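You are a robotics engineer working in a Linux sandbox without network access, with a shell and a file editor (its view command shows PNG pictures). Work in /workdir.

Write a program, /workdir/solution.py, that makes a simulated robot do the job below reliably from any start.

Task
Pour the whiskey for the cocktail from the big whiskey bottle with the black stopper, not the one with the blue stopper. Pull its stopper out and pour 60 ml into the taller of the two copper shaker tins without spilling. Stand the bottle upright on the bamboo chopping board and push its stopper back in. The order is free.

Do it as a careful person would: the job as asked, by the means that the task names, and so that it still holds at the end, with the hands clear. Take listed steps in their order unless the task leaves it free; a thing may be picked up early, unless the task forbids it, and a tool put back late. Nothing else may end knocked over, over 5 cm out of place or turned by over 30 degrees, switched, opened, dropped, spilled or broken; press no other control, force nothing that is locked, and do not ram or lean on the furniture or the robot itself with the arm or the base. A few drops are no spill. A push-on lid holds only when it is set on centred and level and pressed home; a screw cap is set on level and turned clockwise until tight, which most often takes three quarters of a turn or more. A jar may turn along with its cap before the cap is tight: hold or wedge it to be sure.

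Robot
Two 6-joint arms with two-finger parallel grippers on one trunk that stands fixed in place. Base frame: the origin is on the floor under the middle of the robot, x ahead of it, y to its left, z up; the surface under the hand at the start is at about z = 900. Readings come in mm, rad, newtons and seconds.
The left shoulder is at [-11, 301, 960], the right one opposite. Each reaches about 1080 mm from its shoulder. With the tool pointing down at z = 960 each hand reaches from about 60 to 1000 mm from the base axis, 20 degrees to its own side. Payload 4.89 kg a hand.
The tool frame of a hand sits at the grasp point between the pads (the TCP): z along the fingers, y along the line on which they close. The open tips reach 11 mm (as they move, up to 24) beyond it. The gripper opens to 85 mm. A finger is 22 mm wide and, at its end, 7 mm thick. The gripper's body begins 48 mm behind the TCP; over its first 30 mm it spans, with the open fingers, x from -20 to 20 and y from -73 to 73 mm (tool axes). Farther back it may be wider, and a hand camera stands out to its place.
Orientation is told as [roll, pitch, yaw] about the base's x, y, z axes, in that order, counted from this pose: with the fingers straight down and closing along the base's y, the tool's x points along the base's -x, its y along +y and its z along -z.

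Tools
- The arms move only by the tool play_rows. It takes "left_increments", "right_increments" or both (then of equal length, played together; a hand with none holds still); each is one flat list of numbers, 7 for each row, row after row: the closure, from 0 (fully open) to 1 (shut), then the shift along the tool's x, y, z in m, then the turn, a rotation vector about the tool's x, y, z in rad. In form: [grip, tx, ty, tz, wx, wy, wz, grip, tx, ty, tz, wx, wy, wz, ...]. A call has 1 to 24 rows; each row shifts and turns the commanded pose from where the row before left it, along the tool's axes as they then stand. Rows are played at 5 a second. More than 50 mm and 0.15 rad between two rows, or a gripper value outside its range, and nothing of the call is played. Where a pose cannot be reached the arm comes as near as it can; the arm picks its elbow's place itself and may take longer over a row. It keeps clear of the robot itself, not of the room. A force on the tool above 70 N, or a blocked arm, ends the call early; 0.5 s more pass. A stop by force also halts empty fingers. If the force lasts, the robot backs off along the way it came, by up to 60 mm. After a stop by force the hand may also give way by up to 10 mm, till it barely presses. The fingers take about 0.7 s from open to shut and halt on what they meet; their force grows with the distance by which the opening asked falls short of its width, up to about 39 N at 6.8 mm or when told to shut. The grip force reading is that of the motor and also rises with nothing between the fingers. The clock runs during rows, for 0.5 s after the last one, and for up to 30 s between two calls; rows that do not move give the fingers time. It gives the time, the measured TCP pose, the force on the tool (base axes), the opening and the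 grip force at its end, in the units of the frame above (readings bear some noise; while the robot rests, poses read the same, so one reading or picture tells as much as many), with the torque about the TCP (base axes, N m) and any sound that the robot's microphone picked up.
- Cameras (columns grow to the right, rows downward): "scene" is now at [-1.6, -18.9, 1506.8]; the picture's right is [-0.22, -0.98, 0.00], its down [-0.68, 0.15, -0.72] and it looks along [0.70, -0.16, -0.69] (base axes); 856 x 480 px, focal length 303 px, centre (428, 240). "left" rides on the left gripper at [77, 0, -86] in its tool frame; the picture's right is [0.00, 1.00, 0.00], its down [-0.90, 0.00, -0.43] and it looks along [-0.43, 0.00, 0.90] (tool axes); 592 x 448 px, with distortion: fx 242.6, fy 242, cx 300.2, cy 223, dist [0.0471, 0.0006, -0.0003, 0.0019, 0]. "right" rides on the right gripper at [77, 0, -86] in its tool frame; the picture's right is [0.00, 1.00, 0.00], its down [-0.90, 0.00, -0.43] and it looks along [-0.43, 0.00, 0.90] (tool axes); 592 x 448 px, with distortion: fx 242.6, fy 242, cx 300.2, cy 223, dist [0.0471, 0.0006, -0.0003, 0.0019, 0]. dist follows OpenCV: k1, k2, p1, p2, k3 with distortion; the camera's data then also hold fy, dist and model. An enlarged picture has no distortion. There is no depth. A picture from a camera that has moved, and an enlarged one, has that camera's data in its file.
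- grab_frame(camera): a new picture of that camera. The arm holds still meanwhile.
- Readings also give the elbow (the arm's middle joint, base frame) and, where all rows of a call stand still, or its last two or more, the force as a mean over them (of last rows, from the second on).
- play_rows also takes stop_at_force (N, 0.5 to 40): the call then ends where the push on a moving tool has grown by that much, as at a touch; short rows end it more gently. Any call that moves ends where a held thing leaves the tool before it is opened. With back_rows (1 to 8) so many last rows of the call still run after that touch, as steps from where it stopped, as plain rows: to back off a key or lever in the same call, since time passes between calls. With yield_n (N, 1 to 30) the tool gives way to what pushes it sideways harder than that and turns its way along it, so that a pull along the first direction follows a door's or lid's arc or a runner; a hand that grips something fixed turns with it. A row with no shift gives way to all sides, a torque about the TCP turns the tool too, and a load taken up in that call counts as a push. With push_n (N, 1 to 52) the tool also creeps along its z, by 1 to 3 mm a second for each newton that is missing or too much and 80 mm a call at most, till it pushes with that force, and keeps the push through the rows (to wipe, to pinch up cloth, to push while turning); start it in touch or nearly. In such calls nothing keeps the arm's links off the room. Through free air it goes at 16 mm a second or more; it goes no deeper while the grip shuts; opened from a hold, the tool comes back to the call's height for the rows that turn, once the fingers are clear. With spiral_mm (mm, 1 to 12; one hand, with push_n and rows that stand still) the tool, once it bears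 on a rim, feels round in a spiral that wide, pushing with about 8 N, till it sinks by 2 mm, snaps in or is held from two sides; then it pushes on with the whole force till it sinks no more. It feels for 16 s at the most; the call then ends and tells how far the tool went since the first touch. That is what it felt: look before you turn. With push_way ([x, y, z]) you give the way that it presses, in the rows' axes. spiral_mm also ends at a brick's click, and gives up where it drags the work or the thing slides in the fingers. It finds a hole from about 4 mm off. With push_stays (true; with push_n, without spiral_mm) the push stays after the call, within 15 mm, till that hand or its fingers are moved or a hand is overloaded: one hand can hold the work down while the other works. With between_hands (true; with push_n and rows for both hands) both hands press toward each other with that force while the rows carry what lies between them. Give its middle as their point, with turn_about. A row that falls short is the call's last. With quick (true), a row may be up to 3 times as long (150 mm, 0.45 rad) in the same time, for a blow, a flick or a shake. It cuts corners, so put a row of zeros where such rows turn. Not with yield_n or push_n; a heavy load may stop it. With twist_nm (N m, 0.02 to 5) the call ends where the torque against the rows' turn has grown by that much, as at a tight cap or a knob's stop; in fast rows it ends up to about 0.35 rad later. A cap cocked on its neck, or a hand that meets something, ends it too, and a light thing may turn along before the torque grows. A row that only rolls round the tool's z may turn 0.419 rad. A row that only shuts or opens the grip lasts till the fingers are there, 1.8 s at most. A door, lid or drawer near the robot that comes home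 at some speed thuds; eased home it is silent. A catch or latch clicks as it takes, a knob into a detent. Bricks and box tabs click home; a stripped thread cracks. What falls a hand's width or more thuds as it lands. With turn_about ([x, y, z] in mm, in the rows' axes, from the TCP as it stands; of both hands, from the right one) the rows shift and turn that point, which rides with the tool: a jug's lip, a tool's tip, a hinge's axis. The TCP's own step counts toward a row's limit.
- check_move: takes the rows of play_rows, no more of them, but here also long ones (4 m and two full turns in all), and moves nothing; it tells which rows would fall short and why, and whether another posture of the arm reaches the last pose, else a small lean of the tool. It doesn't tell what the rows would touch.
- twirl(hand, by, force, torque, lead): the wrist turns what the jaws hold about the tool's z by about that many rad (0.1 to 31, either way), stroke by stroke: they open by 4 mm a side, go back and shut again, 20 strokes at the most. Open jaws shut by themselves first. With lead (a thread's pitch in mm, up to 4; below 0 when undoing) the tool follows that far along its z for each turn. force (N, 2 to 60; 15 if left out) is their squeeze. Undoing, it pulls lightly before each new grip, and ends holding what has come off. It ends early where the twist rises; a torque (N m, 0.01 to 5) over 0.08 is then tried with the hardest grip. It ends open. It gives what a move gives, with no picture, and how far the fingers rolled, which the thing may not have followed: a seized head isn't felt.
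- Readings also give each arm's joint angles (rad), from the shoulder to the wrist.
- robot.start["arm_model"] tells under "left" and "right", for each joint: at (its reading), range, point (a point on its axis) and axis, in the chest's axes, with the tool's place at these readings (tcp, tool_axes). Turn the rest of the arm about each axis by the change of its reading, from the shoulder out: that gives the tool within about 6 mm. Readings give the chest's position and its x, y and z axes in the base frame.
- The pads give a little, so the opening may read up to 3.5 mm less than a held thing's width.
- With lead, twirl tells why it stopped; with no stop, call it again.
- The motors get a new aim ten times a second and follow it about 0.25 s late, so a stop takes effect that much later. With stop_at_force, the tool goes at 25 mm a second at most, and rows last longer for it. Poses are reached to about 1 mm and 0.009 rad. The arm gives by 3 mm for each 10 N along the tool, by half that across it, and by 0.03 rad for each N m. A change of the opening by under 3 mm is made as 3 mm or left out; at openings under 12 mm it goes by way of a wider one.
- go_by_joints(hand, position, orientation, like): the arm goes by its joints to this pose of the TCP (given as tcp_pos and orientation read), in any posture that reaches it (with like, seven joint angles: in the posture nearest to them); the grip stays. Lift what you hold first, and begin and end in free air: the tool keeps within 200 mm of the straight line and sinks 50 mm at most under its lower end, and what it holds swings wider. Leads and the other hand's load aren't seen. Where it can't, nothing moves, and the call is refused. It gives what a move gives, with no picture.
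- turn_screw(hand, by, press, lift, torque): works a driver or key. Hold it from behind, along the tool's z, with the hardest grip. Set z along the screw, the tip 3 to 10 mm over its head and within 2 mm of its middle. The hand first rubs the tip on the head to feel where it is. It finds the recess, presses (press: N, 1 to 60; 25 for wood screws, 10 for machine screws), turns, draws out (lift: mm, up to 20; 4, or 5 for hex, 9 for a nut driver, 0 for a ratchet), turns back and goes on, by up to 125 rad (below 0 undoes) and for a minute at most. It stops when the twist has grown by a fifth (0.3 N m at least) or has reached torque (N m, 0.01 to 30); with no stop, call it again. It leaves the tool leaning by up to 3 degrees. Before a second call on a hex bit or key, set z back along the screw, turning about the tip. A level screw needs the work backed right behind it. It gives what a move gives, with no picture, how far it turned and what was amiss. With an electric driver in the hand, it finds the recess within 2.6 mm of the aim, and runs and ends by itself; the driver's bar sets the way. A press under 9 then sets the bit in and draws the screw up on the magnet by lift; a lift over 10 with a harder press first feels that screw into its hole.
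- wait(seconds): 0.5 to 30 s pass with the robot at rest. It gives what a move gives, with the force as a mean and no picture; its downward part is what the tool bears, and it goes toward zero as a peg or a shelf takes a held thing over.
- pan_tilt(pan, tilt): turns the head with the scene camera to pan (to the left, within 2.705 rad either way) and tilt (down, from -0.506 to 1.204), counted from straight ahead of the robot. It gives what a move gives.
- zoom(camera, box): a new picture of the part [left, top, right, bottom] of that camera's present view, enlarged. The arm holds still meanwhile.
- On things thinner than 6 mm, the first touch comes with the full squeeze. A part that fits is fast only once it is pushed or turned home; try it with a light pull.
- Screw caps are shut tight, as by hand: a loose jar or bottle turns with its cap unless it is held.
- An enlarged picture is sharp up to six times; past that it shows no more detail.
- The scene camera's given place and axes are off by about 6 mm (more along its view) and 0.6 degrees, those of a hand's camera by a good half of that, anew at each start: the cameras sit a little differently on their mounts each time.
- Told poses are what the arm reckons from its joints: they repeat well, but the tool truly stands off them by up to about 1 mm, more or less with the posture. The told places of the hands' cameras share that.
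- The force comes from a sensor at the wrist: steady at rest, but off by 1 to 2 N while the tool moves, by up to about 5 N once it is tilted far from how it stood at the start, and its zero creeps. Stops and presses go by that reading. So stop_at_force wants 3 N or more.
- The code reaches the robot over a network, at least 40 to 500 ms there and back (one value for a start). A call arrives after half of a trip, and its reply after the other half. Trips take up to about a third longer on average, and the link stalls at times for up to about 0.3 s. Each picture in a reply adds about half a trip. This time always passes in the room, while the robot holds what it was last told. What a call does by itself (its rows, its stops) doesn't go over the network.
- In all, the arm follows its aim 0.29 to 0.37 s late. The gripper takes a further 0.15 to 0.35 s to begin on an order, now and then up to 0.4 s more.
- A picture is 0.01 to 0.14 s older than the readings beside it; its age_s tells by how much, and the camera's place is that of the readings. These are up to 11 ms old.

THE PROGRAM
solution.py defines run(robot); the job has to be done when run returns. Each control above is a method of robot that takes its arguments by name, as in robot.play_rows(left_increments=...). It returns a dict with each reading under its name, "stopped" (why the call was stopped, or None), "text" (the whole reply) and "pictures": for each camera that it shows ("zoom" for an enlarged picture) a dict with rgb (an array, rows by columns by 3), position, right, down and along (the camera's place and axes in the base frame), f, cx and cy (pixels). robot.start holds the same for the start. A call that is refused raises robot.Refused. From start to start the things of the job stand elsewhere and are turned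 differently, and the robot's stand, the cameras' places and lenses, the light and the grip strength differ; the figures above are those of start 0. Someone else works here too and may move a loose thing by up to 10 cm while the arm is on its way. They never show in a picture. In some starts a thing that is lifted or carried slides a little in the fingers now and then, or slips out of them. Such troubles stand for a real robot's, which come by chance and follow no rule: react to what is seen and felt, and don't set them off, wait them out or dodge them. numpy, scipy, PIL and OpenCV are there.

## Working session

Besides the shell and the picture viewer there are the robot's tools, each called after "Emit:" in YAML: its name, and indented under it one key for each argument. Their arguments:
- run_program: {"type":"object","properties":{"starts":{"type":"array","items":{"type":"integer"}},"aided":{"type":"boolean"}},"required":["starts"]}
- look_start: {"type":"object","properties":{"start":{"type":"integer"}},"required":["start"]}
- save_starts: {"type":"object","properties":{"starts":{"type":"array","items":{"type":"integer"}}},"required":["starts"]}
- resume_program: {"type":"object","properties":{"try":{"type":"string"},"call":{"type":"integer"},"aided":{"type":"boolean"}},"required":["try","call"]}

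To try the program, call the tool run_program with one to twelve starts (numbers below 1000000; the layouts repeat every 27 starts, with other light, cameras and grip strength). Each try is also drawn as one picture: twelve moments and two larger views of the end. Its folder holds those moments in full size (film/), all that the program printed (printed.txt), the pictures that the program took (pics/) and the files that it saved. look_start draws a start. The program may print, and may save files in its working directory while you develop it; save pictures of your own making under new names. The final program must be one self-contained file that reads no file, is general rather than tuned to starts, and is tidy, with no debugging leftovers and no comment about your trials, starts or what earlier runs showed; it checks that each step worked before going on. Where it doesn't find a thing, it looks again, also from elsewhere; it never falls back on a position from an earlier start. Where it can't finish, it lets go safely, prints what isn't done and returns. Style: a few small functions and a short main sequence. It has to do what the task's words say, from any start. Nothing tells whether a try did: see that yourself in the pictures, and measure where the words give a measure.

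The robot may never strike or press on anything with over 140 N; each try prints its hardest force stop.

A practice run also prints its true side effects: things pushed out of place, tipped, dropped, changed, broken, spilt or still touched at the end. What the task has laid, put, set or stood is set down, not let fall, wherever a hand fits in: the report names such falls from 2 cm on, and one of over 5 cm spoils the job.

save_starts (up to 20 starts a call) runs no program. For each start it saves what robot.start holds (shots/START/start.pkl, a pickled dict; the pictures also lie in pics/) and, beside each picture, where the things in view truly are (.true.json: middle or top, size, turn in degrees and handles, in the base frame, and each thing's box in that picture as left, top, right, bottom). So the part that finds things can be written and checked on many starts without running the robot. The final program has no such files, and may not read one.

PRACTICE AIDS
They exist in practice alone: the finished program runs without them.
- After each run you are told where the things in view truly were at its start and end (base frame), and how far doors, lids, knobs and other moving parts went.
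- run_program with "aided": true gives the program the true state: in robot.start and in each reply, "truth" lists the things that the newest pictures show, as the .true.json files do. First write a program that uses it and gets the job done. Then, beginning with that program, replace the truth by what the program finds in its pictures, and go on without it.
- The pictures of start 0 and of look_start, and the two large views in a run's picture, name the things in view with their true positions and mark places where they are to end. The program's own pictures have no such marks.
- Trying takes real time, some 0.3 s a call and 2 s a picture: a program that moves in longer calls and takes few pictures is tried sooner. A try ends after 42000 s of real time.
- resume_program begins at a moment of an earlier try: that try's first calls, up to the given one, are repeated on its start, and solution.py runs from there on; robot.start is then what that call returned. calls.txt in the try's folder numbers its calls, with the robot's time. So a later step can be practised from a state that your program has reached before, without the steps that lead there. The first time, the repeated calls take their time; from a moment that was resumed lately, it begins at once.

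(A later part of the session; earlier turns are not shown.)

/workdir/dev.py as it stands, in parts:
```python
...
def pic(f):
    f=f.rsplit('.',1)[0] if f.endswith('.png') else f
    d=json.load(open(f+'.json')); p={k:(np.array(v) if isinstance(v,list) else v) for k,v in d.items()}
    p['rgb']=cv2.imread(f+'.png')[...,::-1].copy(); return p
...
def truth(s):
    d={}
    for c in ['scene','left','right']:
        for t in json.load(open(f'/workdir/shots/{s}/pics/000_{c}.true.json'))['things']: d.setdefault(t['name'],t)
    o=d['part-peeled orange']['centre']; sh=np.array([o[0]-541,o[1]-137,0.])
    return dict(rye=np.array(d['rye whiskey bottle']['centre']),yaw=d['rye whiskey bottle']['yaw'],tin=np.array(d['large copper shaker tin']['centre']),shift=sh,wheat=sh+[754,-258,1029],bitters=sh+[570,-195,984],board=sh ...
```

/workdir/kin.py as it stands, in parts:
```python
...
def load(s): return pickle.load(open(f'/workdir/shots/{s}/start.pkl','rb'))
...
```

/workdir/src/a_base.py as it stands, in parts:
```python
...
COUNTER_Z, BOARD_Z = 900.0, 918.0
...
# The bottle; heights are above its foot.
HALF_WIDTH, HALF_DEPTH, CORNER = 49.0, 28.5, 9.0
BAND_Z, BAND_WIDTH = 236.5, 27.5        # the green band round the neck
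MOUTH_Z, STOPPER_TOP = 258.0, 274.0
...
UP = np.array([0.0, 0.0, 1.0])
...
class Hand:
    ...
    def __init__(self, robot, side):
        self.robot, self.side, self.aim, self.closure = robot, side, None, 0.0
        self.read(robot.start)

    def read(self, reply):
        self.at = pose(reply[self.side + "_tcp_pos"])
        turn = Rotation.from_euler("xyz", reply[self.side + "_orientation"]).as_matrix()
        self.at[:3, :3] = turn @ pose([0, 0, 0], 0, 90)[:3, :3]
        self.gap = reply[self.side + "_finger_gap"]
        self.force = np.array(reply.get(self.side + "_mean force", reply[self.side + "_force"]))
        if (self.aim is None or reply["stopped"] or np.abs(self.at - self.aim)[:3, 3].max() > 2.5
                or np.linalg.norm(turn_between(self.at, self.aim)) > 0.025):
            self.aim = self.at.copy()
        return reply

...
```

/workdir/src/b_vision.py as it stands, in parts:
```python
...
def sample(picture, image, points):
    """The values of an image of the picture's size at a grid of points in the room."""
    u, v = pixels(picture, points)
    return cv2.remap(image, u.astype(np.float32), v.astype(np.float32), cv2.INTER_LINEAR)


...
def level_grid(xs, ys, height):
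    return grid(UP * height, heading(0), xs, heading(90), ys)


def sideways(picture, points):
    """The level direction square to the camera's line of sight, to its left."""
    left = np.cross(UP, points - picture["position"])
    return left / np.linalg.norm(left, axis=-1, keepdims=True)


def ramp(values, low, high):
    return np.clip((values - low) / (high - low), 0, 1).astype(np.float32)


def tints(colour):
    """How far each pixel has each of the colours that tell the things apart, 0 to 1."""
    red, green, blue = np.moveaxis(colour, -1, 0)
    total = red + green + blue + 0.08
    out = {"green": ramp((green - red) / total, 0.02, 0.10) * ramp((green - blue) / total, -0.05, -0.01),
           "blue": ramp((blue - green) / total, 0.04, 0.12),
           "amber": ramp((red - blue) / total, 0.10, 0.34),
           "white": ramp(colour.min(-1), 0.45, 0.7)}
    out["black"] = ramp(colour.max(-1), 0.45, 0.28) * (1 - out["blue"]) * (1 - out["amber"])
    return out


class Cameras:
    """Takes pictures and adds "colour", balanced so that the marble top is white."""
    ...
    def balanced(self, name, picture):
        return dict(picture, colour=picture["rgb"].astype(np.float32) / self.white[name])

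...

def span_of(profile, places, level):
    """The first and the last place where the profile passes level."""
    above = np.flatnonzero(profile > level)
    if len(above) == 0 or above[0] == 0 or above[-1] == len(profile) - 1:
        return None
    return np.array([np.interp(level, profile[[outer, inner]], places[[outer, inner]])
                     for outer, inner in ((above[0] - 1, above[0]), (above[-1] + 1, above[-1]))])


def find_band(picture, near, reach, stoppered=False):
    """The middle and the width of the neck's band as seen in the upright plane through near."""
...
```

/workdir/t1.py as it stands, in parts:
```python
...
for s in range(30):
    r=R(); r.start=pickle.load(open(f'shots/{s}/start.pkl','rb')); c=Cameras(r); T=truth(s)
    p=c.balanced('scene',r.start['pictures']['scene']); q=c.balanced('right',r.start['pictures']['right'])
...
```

View /workdir/runs/009_start13/film.png

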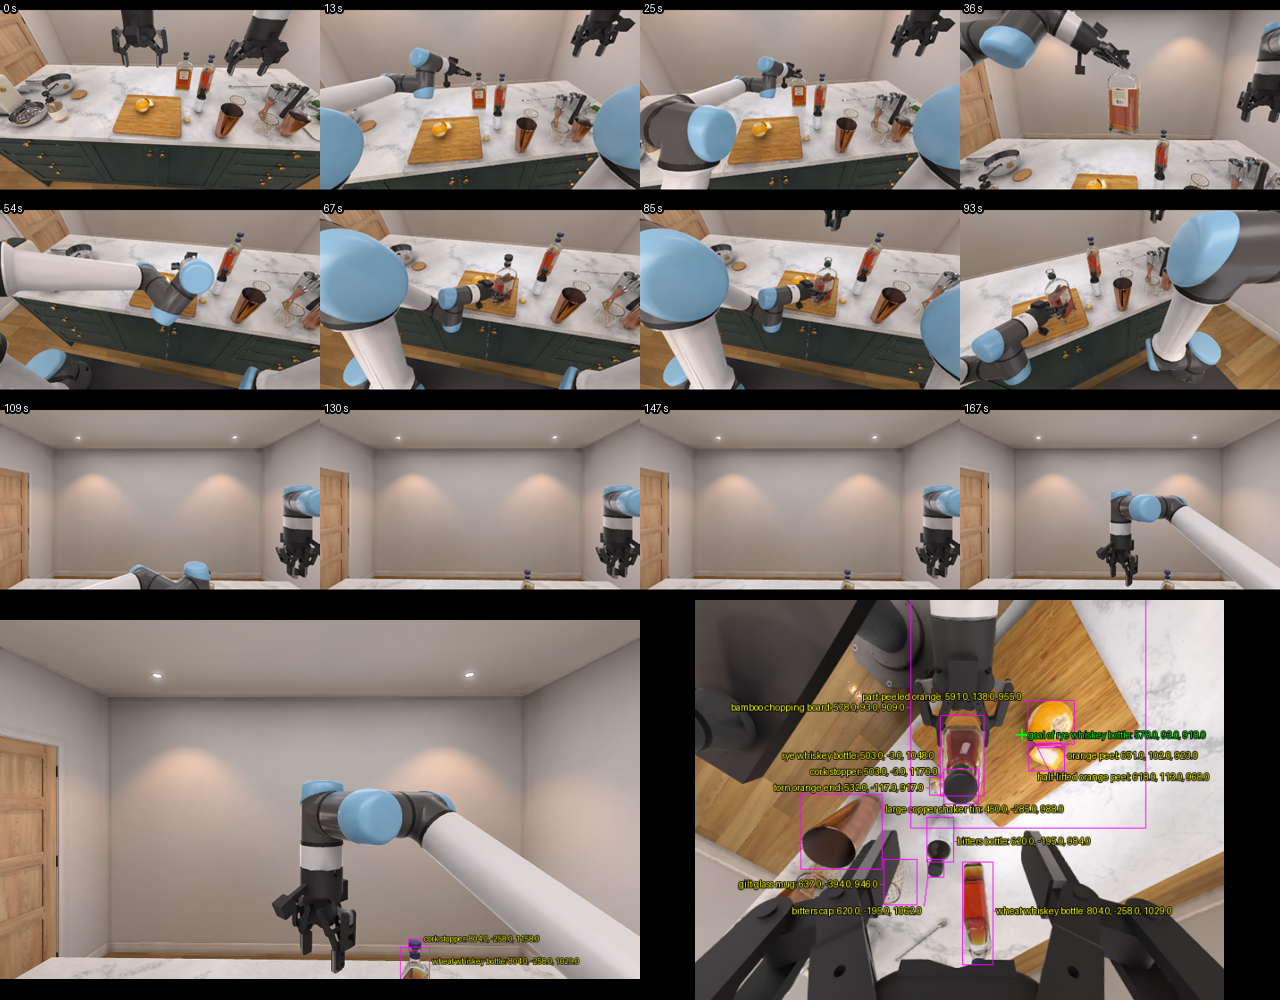

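```bash
cd /workdir && P=runs/009_start13/pics; python3 mont.py 3 tmp/m.png $P/006_zoom.png $P/016_zoom.png $P/019_zoom.png $P/052_zoom.png $P/101_zoom.png $P/033_zoom.png $P/038_zoom.png $P/077_zoom.png runs/009_start2/pics/006_zoom.png; cat mont.py; cat $P/019_zoom.json
```

```text
import sys,cv2,numpy as np,json
def mont(ims,cols,out):
    h=max(i.shape[0] for i in ims);w=max(i.shape[1] for i in ims)
    rows=(len(ims)+cols-1)//cols
    M=np.zeros((rows*h,cols*w,3),np.uint8)
    for k,i in enumerate(ims): M[k//cols*h:k//cols*h+i.shape[0],k%cols*w:k%cols*w+i.shape[1]]=i
    cv2.imwrite(out,M)
if __name__=='__main__':
    mont([cv2.imread(f) for f in sys.argv[3:]],int(sys.argv[1]),sys.argv[2])
{"position": [716.3, 13.3, 1141.4], "right": [0.7079, 0.7063, 0.0023], "down": [0.0562, -0.0596, 0.9966], "along": [0.7041, -0.7054, -0.0819], "f": 649.4, "cx": 301.1, "cy": 152.5, "age_s": 0.037}
```

View /workdir/tmp/m.png

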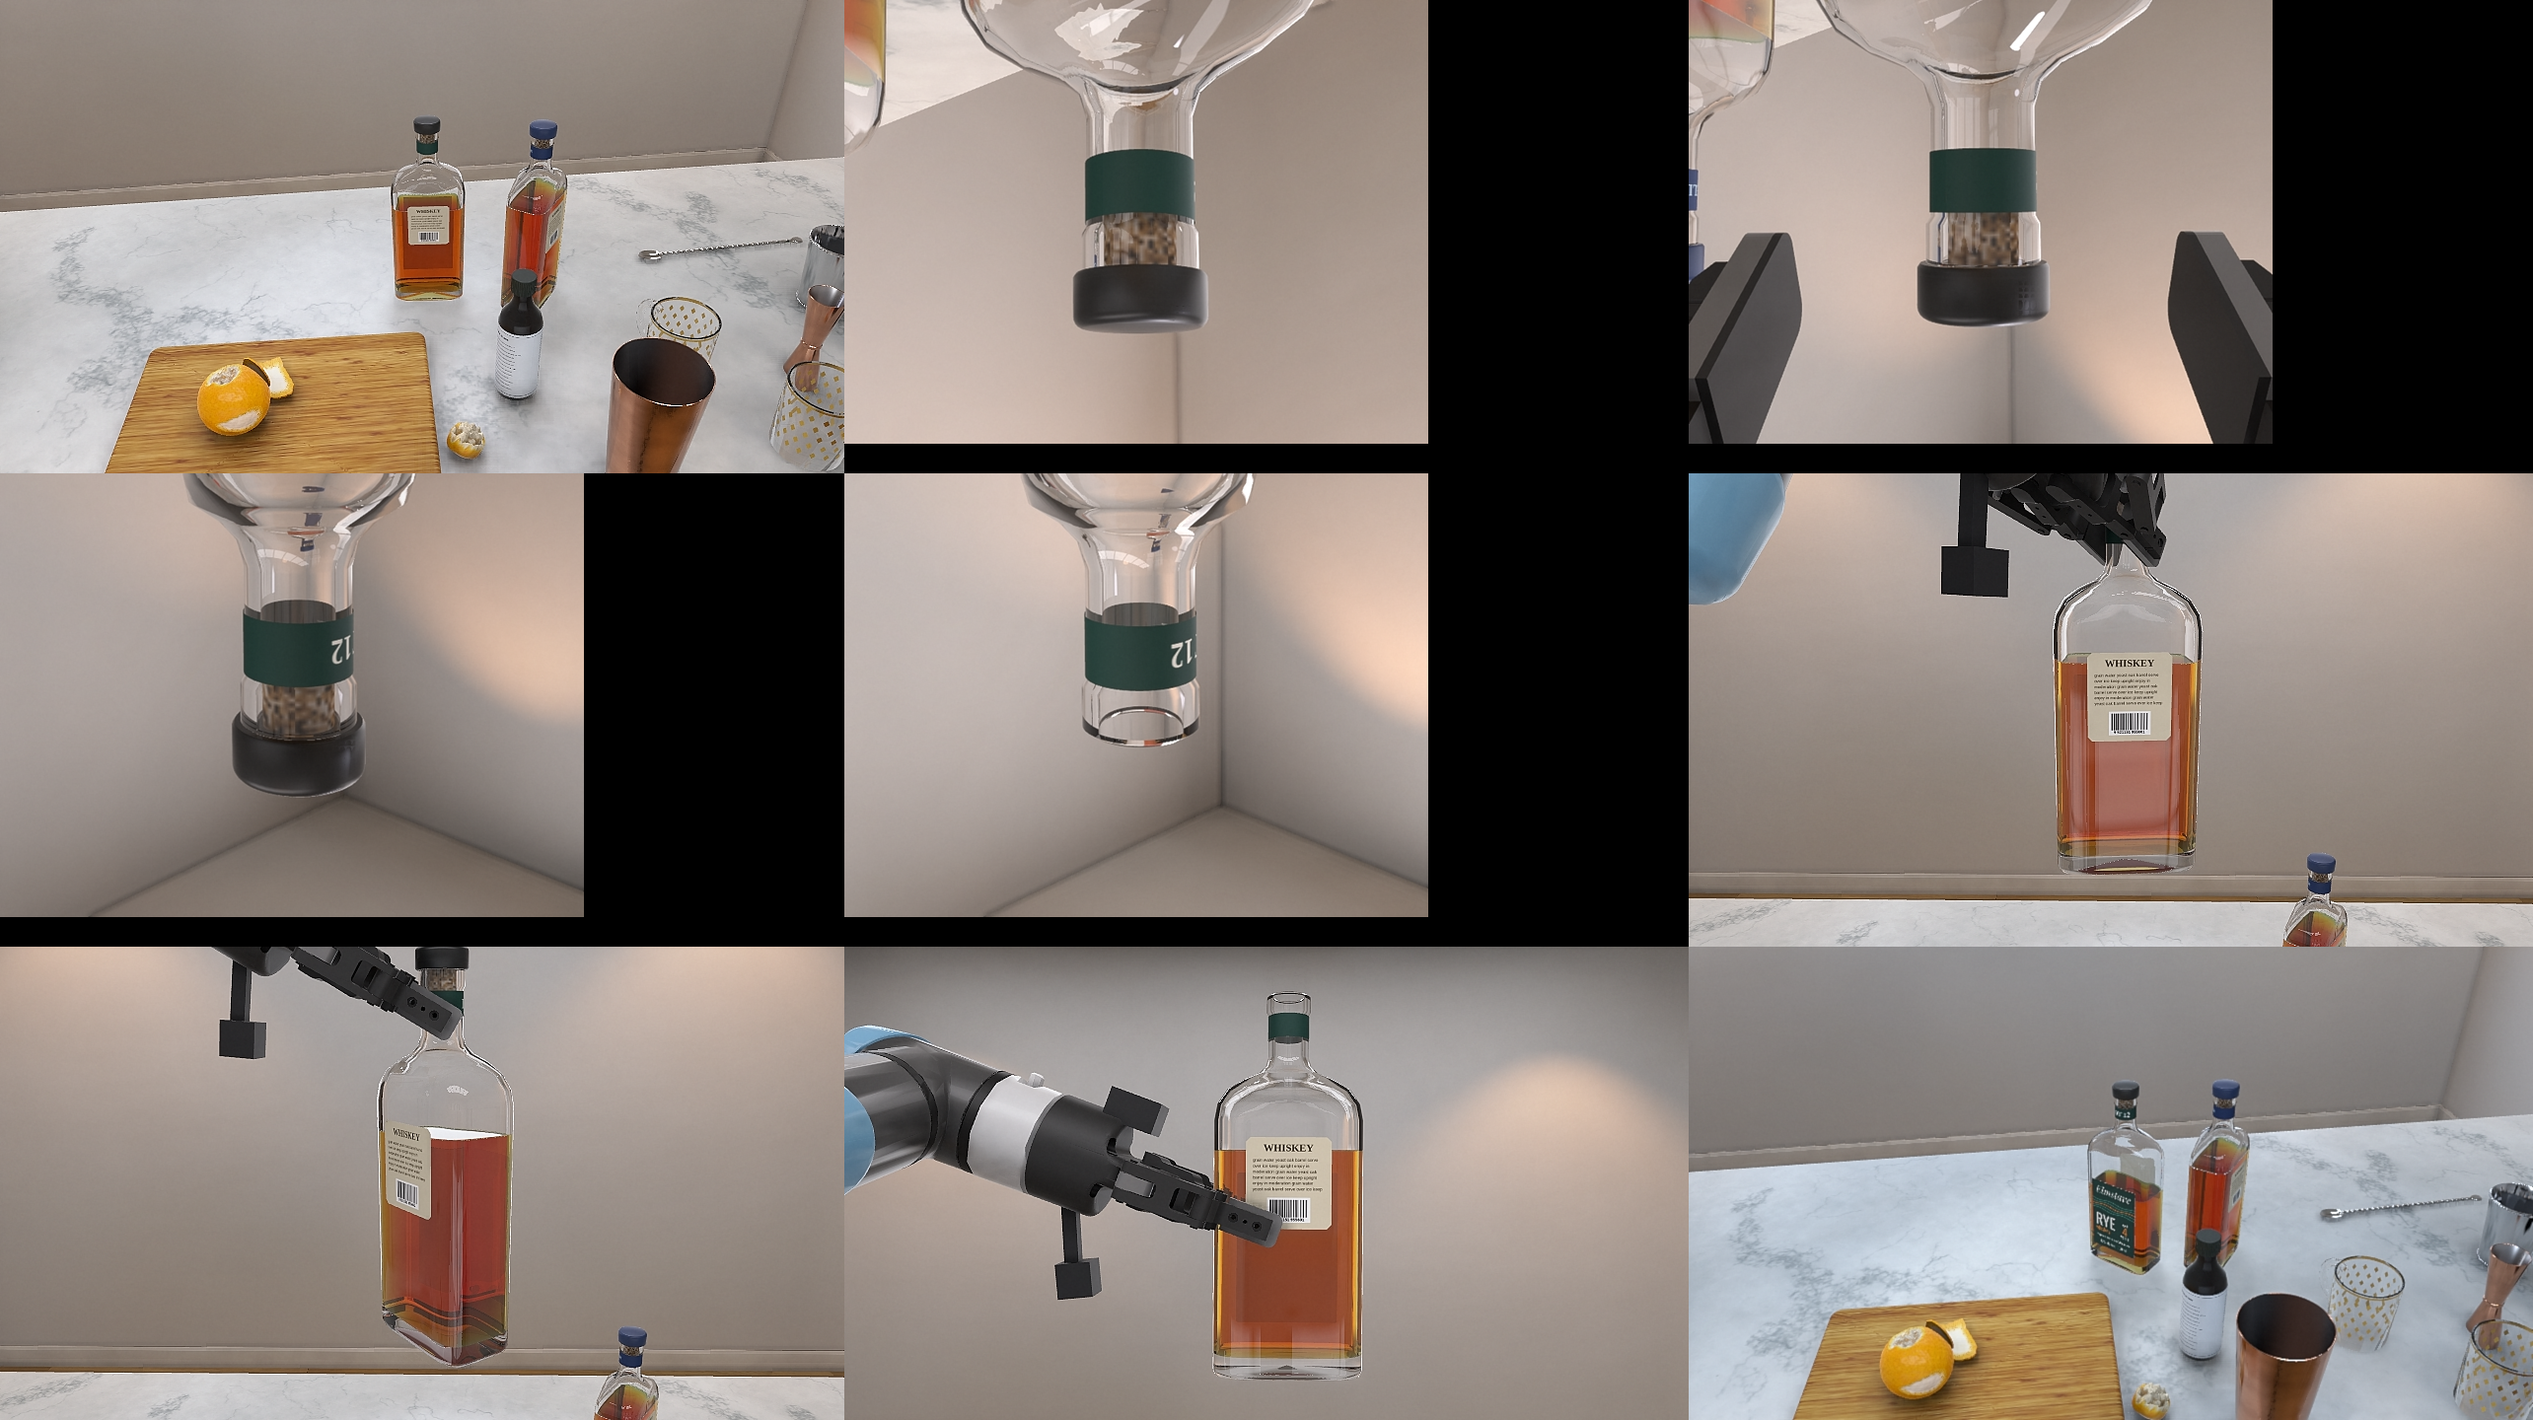

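```bash
cd /workdir && cat > t3.py <<'E'
from dev import pic
import json
exec(open('src/a_base.py').read()+open('src/b_vision.py').read())
np.set_printoptions(precision=2,suppress=True,linewidth=200)
def P(f,w):
    p=pic(f); p['colour']=p['rgb'].astype(np.float32)/np.float32(w); return p
R='runs/009_start13/pics/'
for k,c in (('011_left',[840,-114,900]),('012_zoom',[840,-114,900]),('016_zoom',[840,-114,900]),('018_left',[840,-114,900]),('019_zoom',[840,-114,900]),('051_left',[504,-3,918]),('052_zoom',[504,-3,918]),('100_left',[503,-3,918]),('101_zoom',[503,-3,918])):
    p=P(R+k,[239,232,230]); print(k,p['position'],np.linalg.norm(p['position']-c-UP*BAND_Z).round(),find_band(p,np.array(c)+UP*BAND_Z,170 if 'left' in k else 50))
for k in ['033_zoom','077_zoom','006_zoom']: print(pic(R+k)['position'])
for t in json.load(open('shots/13/pics/000_scene.true.json'))['things']: print(t)
E
python3 t3.py
```

```text
011_left [ 664.6   61.  1196.9] 255.0 (array([ 840.97, -113.03, 1130.29]), np.float64(27.57497757736715))
012_zoom [ 664.6   61.2 1196.8] 255.0 (array([ 841.06, -112.94, 1130.52]), np.float64(28.591324950611806))
016_zoom [ 648.4   80.3 1196.6] 279.0 (array([ 841.28, -112.73, 1130.84]), np.float64(28.58662071970771))
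018_left [ 716.2   13.3 1141.4] 178.0 (array([ 840.91, -113.11, 1134.86]), np.float64(28.37214135719552))
019_zoom [ 716.3   13.3 1141.4] 178.0 (array([ 841.01, -113.02, 1135.02]), np.float64(28.790932708093287))
051_left [ 336.7  156.9 1091.6] 240.0 (array([ 504.92,   -2.03, 1157.56]), np.float64(27.891976515978072))
052_zoom [ 336.7  156.9 1091.6] 240.0 (array([ 505.35,   -1.59, 1157.93]), np.float64(28.703187288178377))
100_left [ 339.8  164.6 1091.6] 242.0 (array([ 503.3 ,   -2.71, 1157.27]), np.float64(27.450341281269885))
101_zoom [ 339.9  164.5 1091.5] 242.0 (array([ 503.59,   -2.43, 1157.78]), np.float64(28.569526216554674))
[  13.2   -0.1 1557.4]
[  10.1    0.1 1579.9]
[   7.   -13.3 1523.8]
{'name': 'rye whiskey bottle', 'centre': [840.0, -114.0, 1029.0], 'size': [101.0, 58.0, 258.0], 'yaw': 85.0, 'tilt': 0, 'foot_top_z': [900.0, 1158.0], 'box': [469, 120, 515, 217]}
{'name': 'large copper shaker tin', 'centre': [450.0, -285.0, 988.0], 'size': [92.0, 90.0, 176.0], 'yaw': -125.0, 'tilt': 0, 'foot_top_z': [900.0, 1076.0], 'box': [574, 248, 651, 346]}
{'name': 'chopping board', 'top': [578.0, 93.0, 918.0], 'size': [330.0, 280.0], 'yaw': 88.0}
{'name': 'bitters cap', 'centre': [620.0, -195.0, 1062.0], 'size': [28.0, 28.0, 20.0], 'yaw': 112.0, 'tilt': 0, 'foot_top_z': [1052.0, 1072.0], 'box': [536, 203, 552, 219]}
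{'name': 'bitters bottle', 'centre': [620.0, -195.0, 984.0], 'size': [52.0, 52.0, 169.0], 'yaw': 112.0, 'tilt': 0, 'foot_top_z': [900.0, 1069.0], 'box': [519, 217, 552, 276]}
{'name': 'torn orange end', 'centre': [532.0, -117.0, 917.0], 'size': [43.0, 42.0, 34.0], 'yaw': 90.0, 'tilt': 0, 'foot_top_z': [900.0, 934.0], 'box': [489, 282, 510, 302]}
{'name': 'cork stopper', 'centre': [804.0, -258.0, 1158.0], 'size': [35.0, 35.0, 32.0], 'yaw': 142.0, 'tilt': 0, 'foot_top_z': [1141.0, 1174.0], 'box': [558, 118, 576, 130]}
{'name': 'part-peeled orange', 'centre': [591.0, 138.0, 955.0], 'size': [79.0, 78.0, 74.0], 'yaw': 90.0, 'tilt': 0, 'foot_top_z': [919.0, 992.0], 'box': [363, 237, 400, 274]}
{'name': 'half-lifted orange peel', 'centre': [618.0, 113.0, 968.0], 'size': [32.0, 28.0, 46.0], 'yaw': 90.0, 'tilt': 0, 'foot_top_z': [945.0, 991.0], 'box': [387, 235, 400, 251]}
{'name': 'gilt glass mug', 'centre': [637.0, -394.0, 946.0], 'size': [120.0, 80.0, 92.0], 'yaw': 18.0, 'tilt': 0, 'foot_top_z': [900.0, 992.0], 'box': [605, 229, 658, 266]}
{'name': 'gilt rocks glass', 'centre': [485.0, -500.0, 946.0], 'size': [82.0, 80.0, 92.0], 'yaw': 110.0, 'tilt': 0, 'foot_top_z': [900.0, 992.0], 'box': [675, 274, 746, 337]}
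```

```bash
cd /workdir && python3 - <<'E'
import re
a=open('src/a_base.py').read()
a=a.replace("49.0, 28.5, 9.0","50.5, 29.0, 9.0").replace("236.5, 27.5 ","236.5, 28.6 ")
a=a.replace("""        self.robot, self.side, self.aim, self.closure = robot, side, None, 0.0
""","""        self.robot, self.side, self.aim, self.closure, self.heard = robot, side, None, 0.0, ""
""")
a=a.replace("""        self.gap = reply[self.side + "_finger_gap"]
""","""        self.gap = reply[self.side + "_finger_gap"]
        self.heard += reply.get("heard") or ""
""")
open('src/a_base.py','w').write(a)
b=open('src/b_vision.py').read()
b=b.replace("""    out["black"] = ramp(colour.max(-1), 0.45, 0.28) * (1 - out["blue"]) * (1 - out["amber"])
""","""    out["not green"] = 1 - out["green"]
    out["black"] = ramp(colour.max(-1), 0.45, 0.28) * (1 - out["blue"]) * (1 - out["amber"])
""")
old=b[b.index('RYE = ['):b.index('def span_of')]
new='''OPEN_RYE = [("green", 232, (-10, 0, 10), (-24, 24)), ("not green", 268, (-8, 0, 8), ()),
            ("not green", 200, (-12, 0, 12), ()), ("not green", 175, (-20, 0, 20), ())]
RYE = [("black", 268, (-11, 0, 11), (-28, 28)), *OPEN_RYE]
WHEAT = [("blue", 268, (-11, 0, 11), (-28, 28)), ("blue", 232, (-10, 0, 10), (-24, 24))]
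BITTERS = [("black", 164, (-8, 0, 8), (-24, 24)), ("black", 112, (-16, 0, 16), (-36, 36)),
           ("not green", 112, (-16, 0, 16), ()), ("white", 50, (-14, 0, 14), ())]


def find_bottle(picture, parts):
    """Roughly where the foot of such a bottle stands, or None."""
    feet = level_grid(np.arange(350, 1100, 5.0), np.arange(-500, 350, 3.0), COUNTER_Z)
    left, tint, score = sideways(picture, feet), tints(picture["colour"]), 1
    for name, height, inside, outside in parts:
        shown = [sample(picture, tint[name], feet + UP * height + left * offset) for offset in inside + outside]
        part = np.mean(shown[:len(inside)], axis=0) - sum(shown[len(inside):]) / 2.5
        score = score * np.clip(part + 0.1 * (name == "white"), 0, 1) ** 0.5
    score = cv2.GaussianBlur(score, (0, 0), 1.0)
    return feet[np.unravel_index(score.argmax(), score.shape)] if score.max() > 0.3 else None


'''
b=b.replace(old,new)
open('src/b_vision.py','w').write(b)
E
cat > t4.py <<'E'
import pickle,sys,time
from dev import truth,mont,pic
src=open('src/a_base.py').read()+open('src/b_vision.py').read()
src=src.replace("    return feet[np.unravel_index(score.argmax(), score.shape)] if score.max() > 0.3 else None","    i=np.unravel_index(score.argmax(), score.shape); far=np.linalg.norm(feet-feet[i],axis=-1)>130; return feet[i],round(float(score.max()),2),round(float(score[far].max()),2)")
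exec(src)
np.set_printoptions(precision=0,suppress=True,linewidth=200)
class R: pass
for s in range(30):
    r=R(); r.start=pickle.load(open(f'shots/{s}/start.pkl','rb')); c=Cameras(r); T=truth(s)
    ps=[c.balanced('scene',r.start['pictures']['scene'])]
    if s in(2,13): ps.append(c.balanced('scene',pic(f'runs/009_start{s}/pics/006_zoom')))
    e=lambda a,b: f'{str((a[0]-b)[:2]):>14} {a[1]:.2f} {a[2]:.2f}'
    for p in ps: print(f'{s:2}','rye',e(find_bottle(p,RYE),T['rye']),' open',e(find_bottle(p,OPEN_RYE),T['rye']),' wheat',e(find_bottle(p,WHEAT),T['wheat']),' bit',e(find_bottle(p,BITTERS),T['bitters']))
E
python3 t4.py
```

```text
 0 rye    [-20.  10.] 0.66 0.08  open    [-15.  10.] 0.86 0.16  wheat    [-19.  10.] 0.81 0.00  bit    [-20.  13.] 0.94 0.78
 1 rye    [-10.  20.] 0.68 0.07  open      [-5. 17.] 0.88 0.25  wheat    [-14.  20.] 0.82 0.01  bit    [-10.  20.] 0.95 0.75
 2 rye    [-20.   1.] 0.55 0.28  open    [-15.   1.] 0.68 0.67  wheat    [-14.   4.] 0.65 0.01  bit    [-15.   1.] 0.95 0.73
 2 rye    [-25.   1.] 0.56 0.34  open    [-15.   1.] 0.75 0.50  wheat    [-24.   4.] 0.81 0.00  bit    [-20.   1.] 0.96 0.34
 3 rye      [-5. 11.] 0.73 0.21  open        [0. 8.] 0.88 0.30  wheat        [1. 8.] 0.82 0.04  bit      [-5. 11.] 0.91 0.75
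 4 rye      [ 0. -9.] 0.55 0.17  open      [ 0. -9.] 0.72 0.29  wheat    [  6. -14.] 0.78 0.04  bit    [ -5. -11.] 0.94 0.70
 5 rye    [-12.   1.] 0.70 0.05  open      [-2.  1.] 0.87 0.21  wheat      [-9.  2.] 0.84 0.04  bit    [-10.   2.] 0.94 0.74
 6 rye      [26.  1.] 0.75 0.27  open      [36.  1.] 0.84 0.68  wheat    [ 16. -10.] 0.46 0.01  bit        [5. 2.] 0.90 0.72
 7 rye      [-1. 14.] 0.79 0.12  open      [ 9. 11.] 0.88 0.48  wheat      [ 1. 11.] 0.87 0.07  bit      [-5. 11.] 0.95 0.78
 8 rye      [ 0. -4.] 0.72 0.11  open      [ 0. -4.] 0.86 0.19  wheat      [ 1. -7.] 0.85 0.01  bit    [-10.  -4.] 0.97 0.74
 9 rye    [-16. -11.] 0.69 0.08  open    [-11. -11.] 0.87 0.21  wheat    [-14.   0.] 0.29 0.03  bit    [-20.  -9.] 0.95 0.76
10 rye        [4. 9.] 0.72 0.21  open        [9. 9.] 0.87 0.27  wheat    [-69.   5.] 0.06 0.03  bit      [-5.  8.] 0.94 0.75
11 rye    [-43.  -4.] 0.41 0.28  open  [-248.   11.] 0.66 0.58  wheat    [-44.  -1.] 0.21 0.00  bit  [ 120. -271.] 0.79 0.69
12 rye      [23. -7.] 0.63 0.30  open      [28. -7.] 0.71 0.70  wheat    [ 26. -18.] 0.28 0.00  bit      [ 5. -6.] 0.95 0.75
13 rye    [ 15. -11.] 0.84 0.01  open    [ 20. -14.] 0.94 0.16  wheat    [ 16. -15.] 0.88 0.00  bit      [ 0. -9.] 0.96 0.73
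13 rye    [ 10. -11.] 0.82 0.01  open    [ 20. -14.] 0.96 0.18  wheat    [ 11. -15.] 0.89 0.00  bit      [ 0. -9.] 0.97 0.22
14 rye      [ 2. -2.] 0.62 0.19  open      [ 7. -2.] 0.84 0.29  wheat      [ 6. -5.] 0.75 0.02  bit      [ 0. -2.] 0.92 0.72
15 rye    [-10.  15.] 0.66 0.17  open      [ 0. 15.] 0.88 0.29  wheat      [-9. 18.] 0.83 0.07  bit    [-10.  15.] 0.95 0.74
16 rye    [-14.   4.] 0.75 0.21  open      [-9.  4.] 0.87 0.36  wheat      [-9.  5.] 0.84 0.07  bit    [-15.   8.] 0.95 0.72
17 rye      [61. -6.] 0.88 0.00  open      [66. -6.] 0.94 0.22  wheat      [46. -7.] 0.90 0.00  bit      [20.  2.] 0.96 0.73
18 rye      [10. 12.] 0.70 0.14  open      [15. 12.] 0.87 0.26  wheat      [16. 12.] 0.81 0.02  bit      [ 5. 12.] 0.95 0.71
19 rye      [ 0. -4.] 0.61 0.02  open      [ 5. -7.] 0.86 0.13  wheat      [ 1. -7.] 0.82 0.00  bit      [-5. -4.] 0.96 0.66
20 rye    [-10.   0.] 0.64 0.14  open      [-5.  0.] 0.82 0.41  wheat      [-9.  0.] 0.79 0.14  bit    [-10.   0.] 0.94 0.72
21 rye    [-10.   9.] 0.65 0.13  open      [-5.  9.] 0.81 0.18  wheat      [-9.  8.] 0.40 0.12  bit  [ 195. -274.] 0.76 0.67
22 rye      [12.  3.] 0.52 0.34  open  [-198.  -24.] 0.73 0.69  wheat      [31.  3.] 0.04 0.02  bit        [0. 0.] 0.95 0.73
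23 rye        [2. 8.] 0.71 0.23  open      [17.  5.] 0.82 0.59  wheat        [6. 5.] 0.85 0.01  bit      [-5.  8.] 0.93 0.85
24 rye    [-21.   7.] 0.57 0.16  open    [-16.   7.] 0.80 0.73  wheat    [-19.   5.] 0.73 0.01  bit    [-20.   5.] 0.92 0.76
25 rye    [-21.   0.] 0.66 0.08  open    [-16.   0.] 0.87 0.22  wheat    [-19.   5.] 0.78 0.02  bit    [275. 485.] 0.73 0.72
26 rye    [-16.   1.] 0.70 0.11  open      [-6.  1.] 0.88 0.25  wheat    [-14.   4.] 0.28 0.01  bit    [-10.   7.] 0.87 0.79
27 rye    [-15.  -2.] 0.66 0.04  open    [-10.  -2.] 0.83 0.13  wheat    [-19.  -2.] 0.76 0.01  bit    [-20.  -2.] 0.95 0.76
28 rye      [ 0. -1.] 0.76 0.12  open      [ 5. -4.] 0.92 0.22  wheat      [ 1. -4.] 0.86 0.05  bit      [-5. -1.] 0.97 0.73
29 rye      [15. -8.] 0.59 0.29  open  [-205.   43.] 0.73 0.71  wheat      [11. -8.] 0.77 0.03  bit      [-5. -2.] 0.96 0.68
```

```bash
cd /workdir && python3 - <<'E'
b=open('src/b_vision.py').read()
b=b.replace("""    out["not green"] = 1 - out["green"]
""","")
b=b.replace("""    left, tint, score = sideways(picture, feet), tints(picture["colour"]), 1
""","""    left, tint, score = sideways(picture, feet), tints(picture["colour"]), 1
    tint["green"] = cv2.morphologyEx(tint["green"], cv2.MORPH_CLOSE, np.ones((5, 5)))
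    tint["not green"] = 1 - tint["green"]
""")
open('src/b_vision.py','w').write(b)
E
python3 t4.py | cut -c1-70
```

```text
 0 rye    [-20.  10.] 0.66 0.08  open    [-15.  10.] 0.87 0.20  wheat 
 1 rye    [-10.  20.] 0.69 0.10  open      [-5. 17.] 0.89 0.30  wheat 
 2 rye    [-20.   1.] 0.59 0.26  open    [-15.   1.] 0.75 0.54  wheat 
 2 rye    [-25.   1.] 0.66 0.23  open    [-20.   1.] 0.87 0.47  wheat 
 3 rye      [-5. 11.] 0.73 0.28  open        [0. 8.] 0.88 0.39  wheat 
 4 rye      [ 0. -9.] 0.55 0.22  open      [ 0. -9.] 0.73 0.36  wheat 
 5 rye    [-12.   1.] 0.71 0.05  open      [-2.  1.] 0.91 0.25  wheat 
 6 rye      [26. -2.] 0.85 0.30  open      [36. -2.] 0.94 0.65  wheat 
 7 rye      [-1. 14.] 0.81 0.13  open      [ 9. 11.] 0.94 0.51  wheat 
 8 rye      [ 0. -4.] 0.72 0.19  open      [ 0. -4.] 0.87 0.25  wheat 
 9 rye    [-16. -11.] 0.69 0.13  open    [-11. -11.] 0.87 0.26  wheat 
10 rye        [4. 9.] 0.72 0.34  open        [9. 9.] 0.87 0.44  wheat 
11 rye    [-43.  -4.] 0.43 0.22  open    [-33.  -4.] 0.62 0.57  wheat 
12 rye      [23. -7.] 0.67 0.28  open      [28. -7.] 0.76 0.70  wheat 
13 rye    [ 15. -11.] 0.84 0.01  open    [ 25. -14.] 0.94 0.22  wheat 
13 rye    [ 10. -11.] 0.82 0.01  open    [ 20. -14.] 0.96 0.23  wheat 
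14 rye      [ 2. -2.] 0.63 0.23  open      [ 7. -2.] 0.84 0.33  wheat 
15 rye    [-10.  15.] 0.66 0.26  open      [ 0. 15.] 0.88 0.45  wheat 
16 rye    [-14.   4.] 0.77 0.36  open      [-9.  4.] 0.91 0.54  wheat 
17 rye      [61. -6.] 0.88 0.00  open      [66. -6.] 0.95 0.24  wheat 
18 rye      [10. 12.] 0.70 0.16  open      [15. 12.] 0.88 0.31  wheat 
19 rye      [ 0. -4.] 0.61 0.02  open      [ 5. -7.] 0.86 0.17  wheat 
20 rye    [-10.   0.] 0.65 0.19  open      [-5.  0.] 0.83 0.46  wheat 
21 rye    [-10.   9.] 0.65 0.15  open      [-5.  9.] 0.81 0.20  wheat 
22 rye      [12.  3.] 0.53 0.36  open  [-198.  -24.] 0.74 0.69  wheat 
23 rye        [2. 8.] 0.75 0.20  open      [12.  5.] 0.89 0.36  wheat 
24 rye    [-21.   4.] 0.57 0.19  open    [-16.   7.] 0.80 0.75  wheat 
25 rye    [-21.   0.] 0.66 0.12  open    [-16.   0.] 0.87 0.26  wheat 
26 rye    [-16.   1.] 0.70 0.13  open      [-6.  1.] 0.88 0.30  wheat 
27 rye    [-15.  -2.] 0.66 0.06  open    [-10.  -2.] 0.84 0.23  wheat 
28 rye      [ 0. -1.] 0.76 0.14  open      [ 5. -4.] 0.92 0.34  wheat 
29 rye      [15. -8.] 0.66 0.28  open      [20. -8.] 0.80 0.73  wheat 
```

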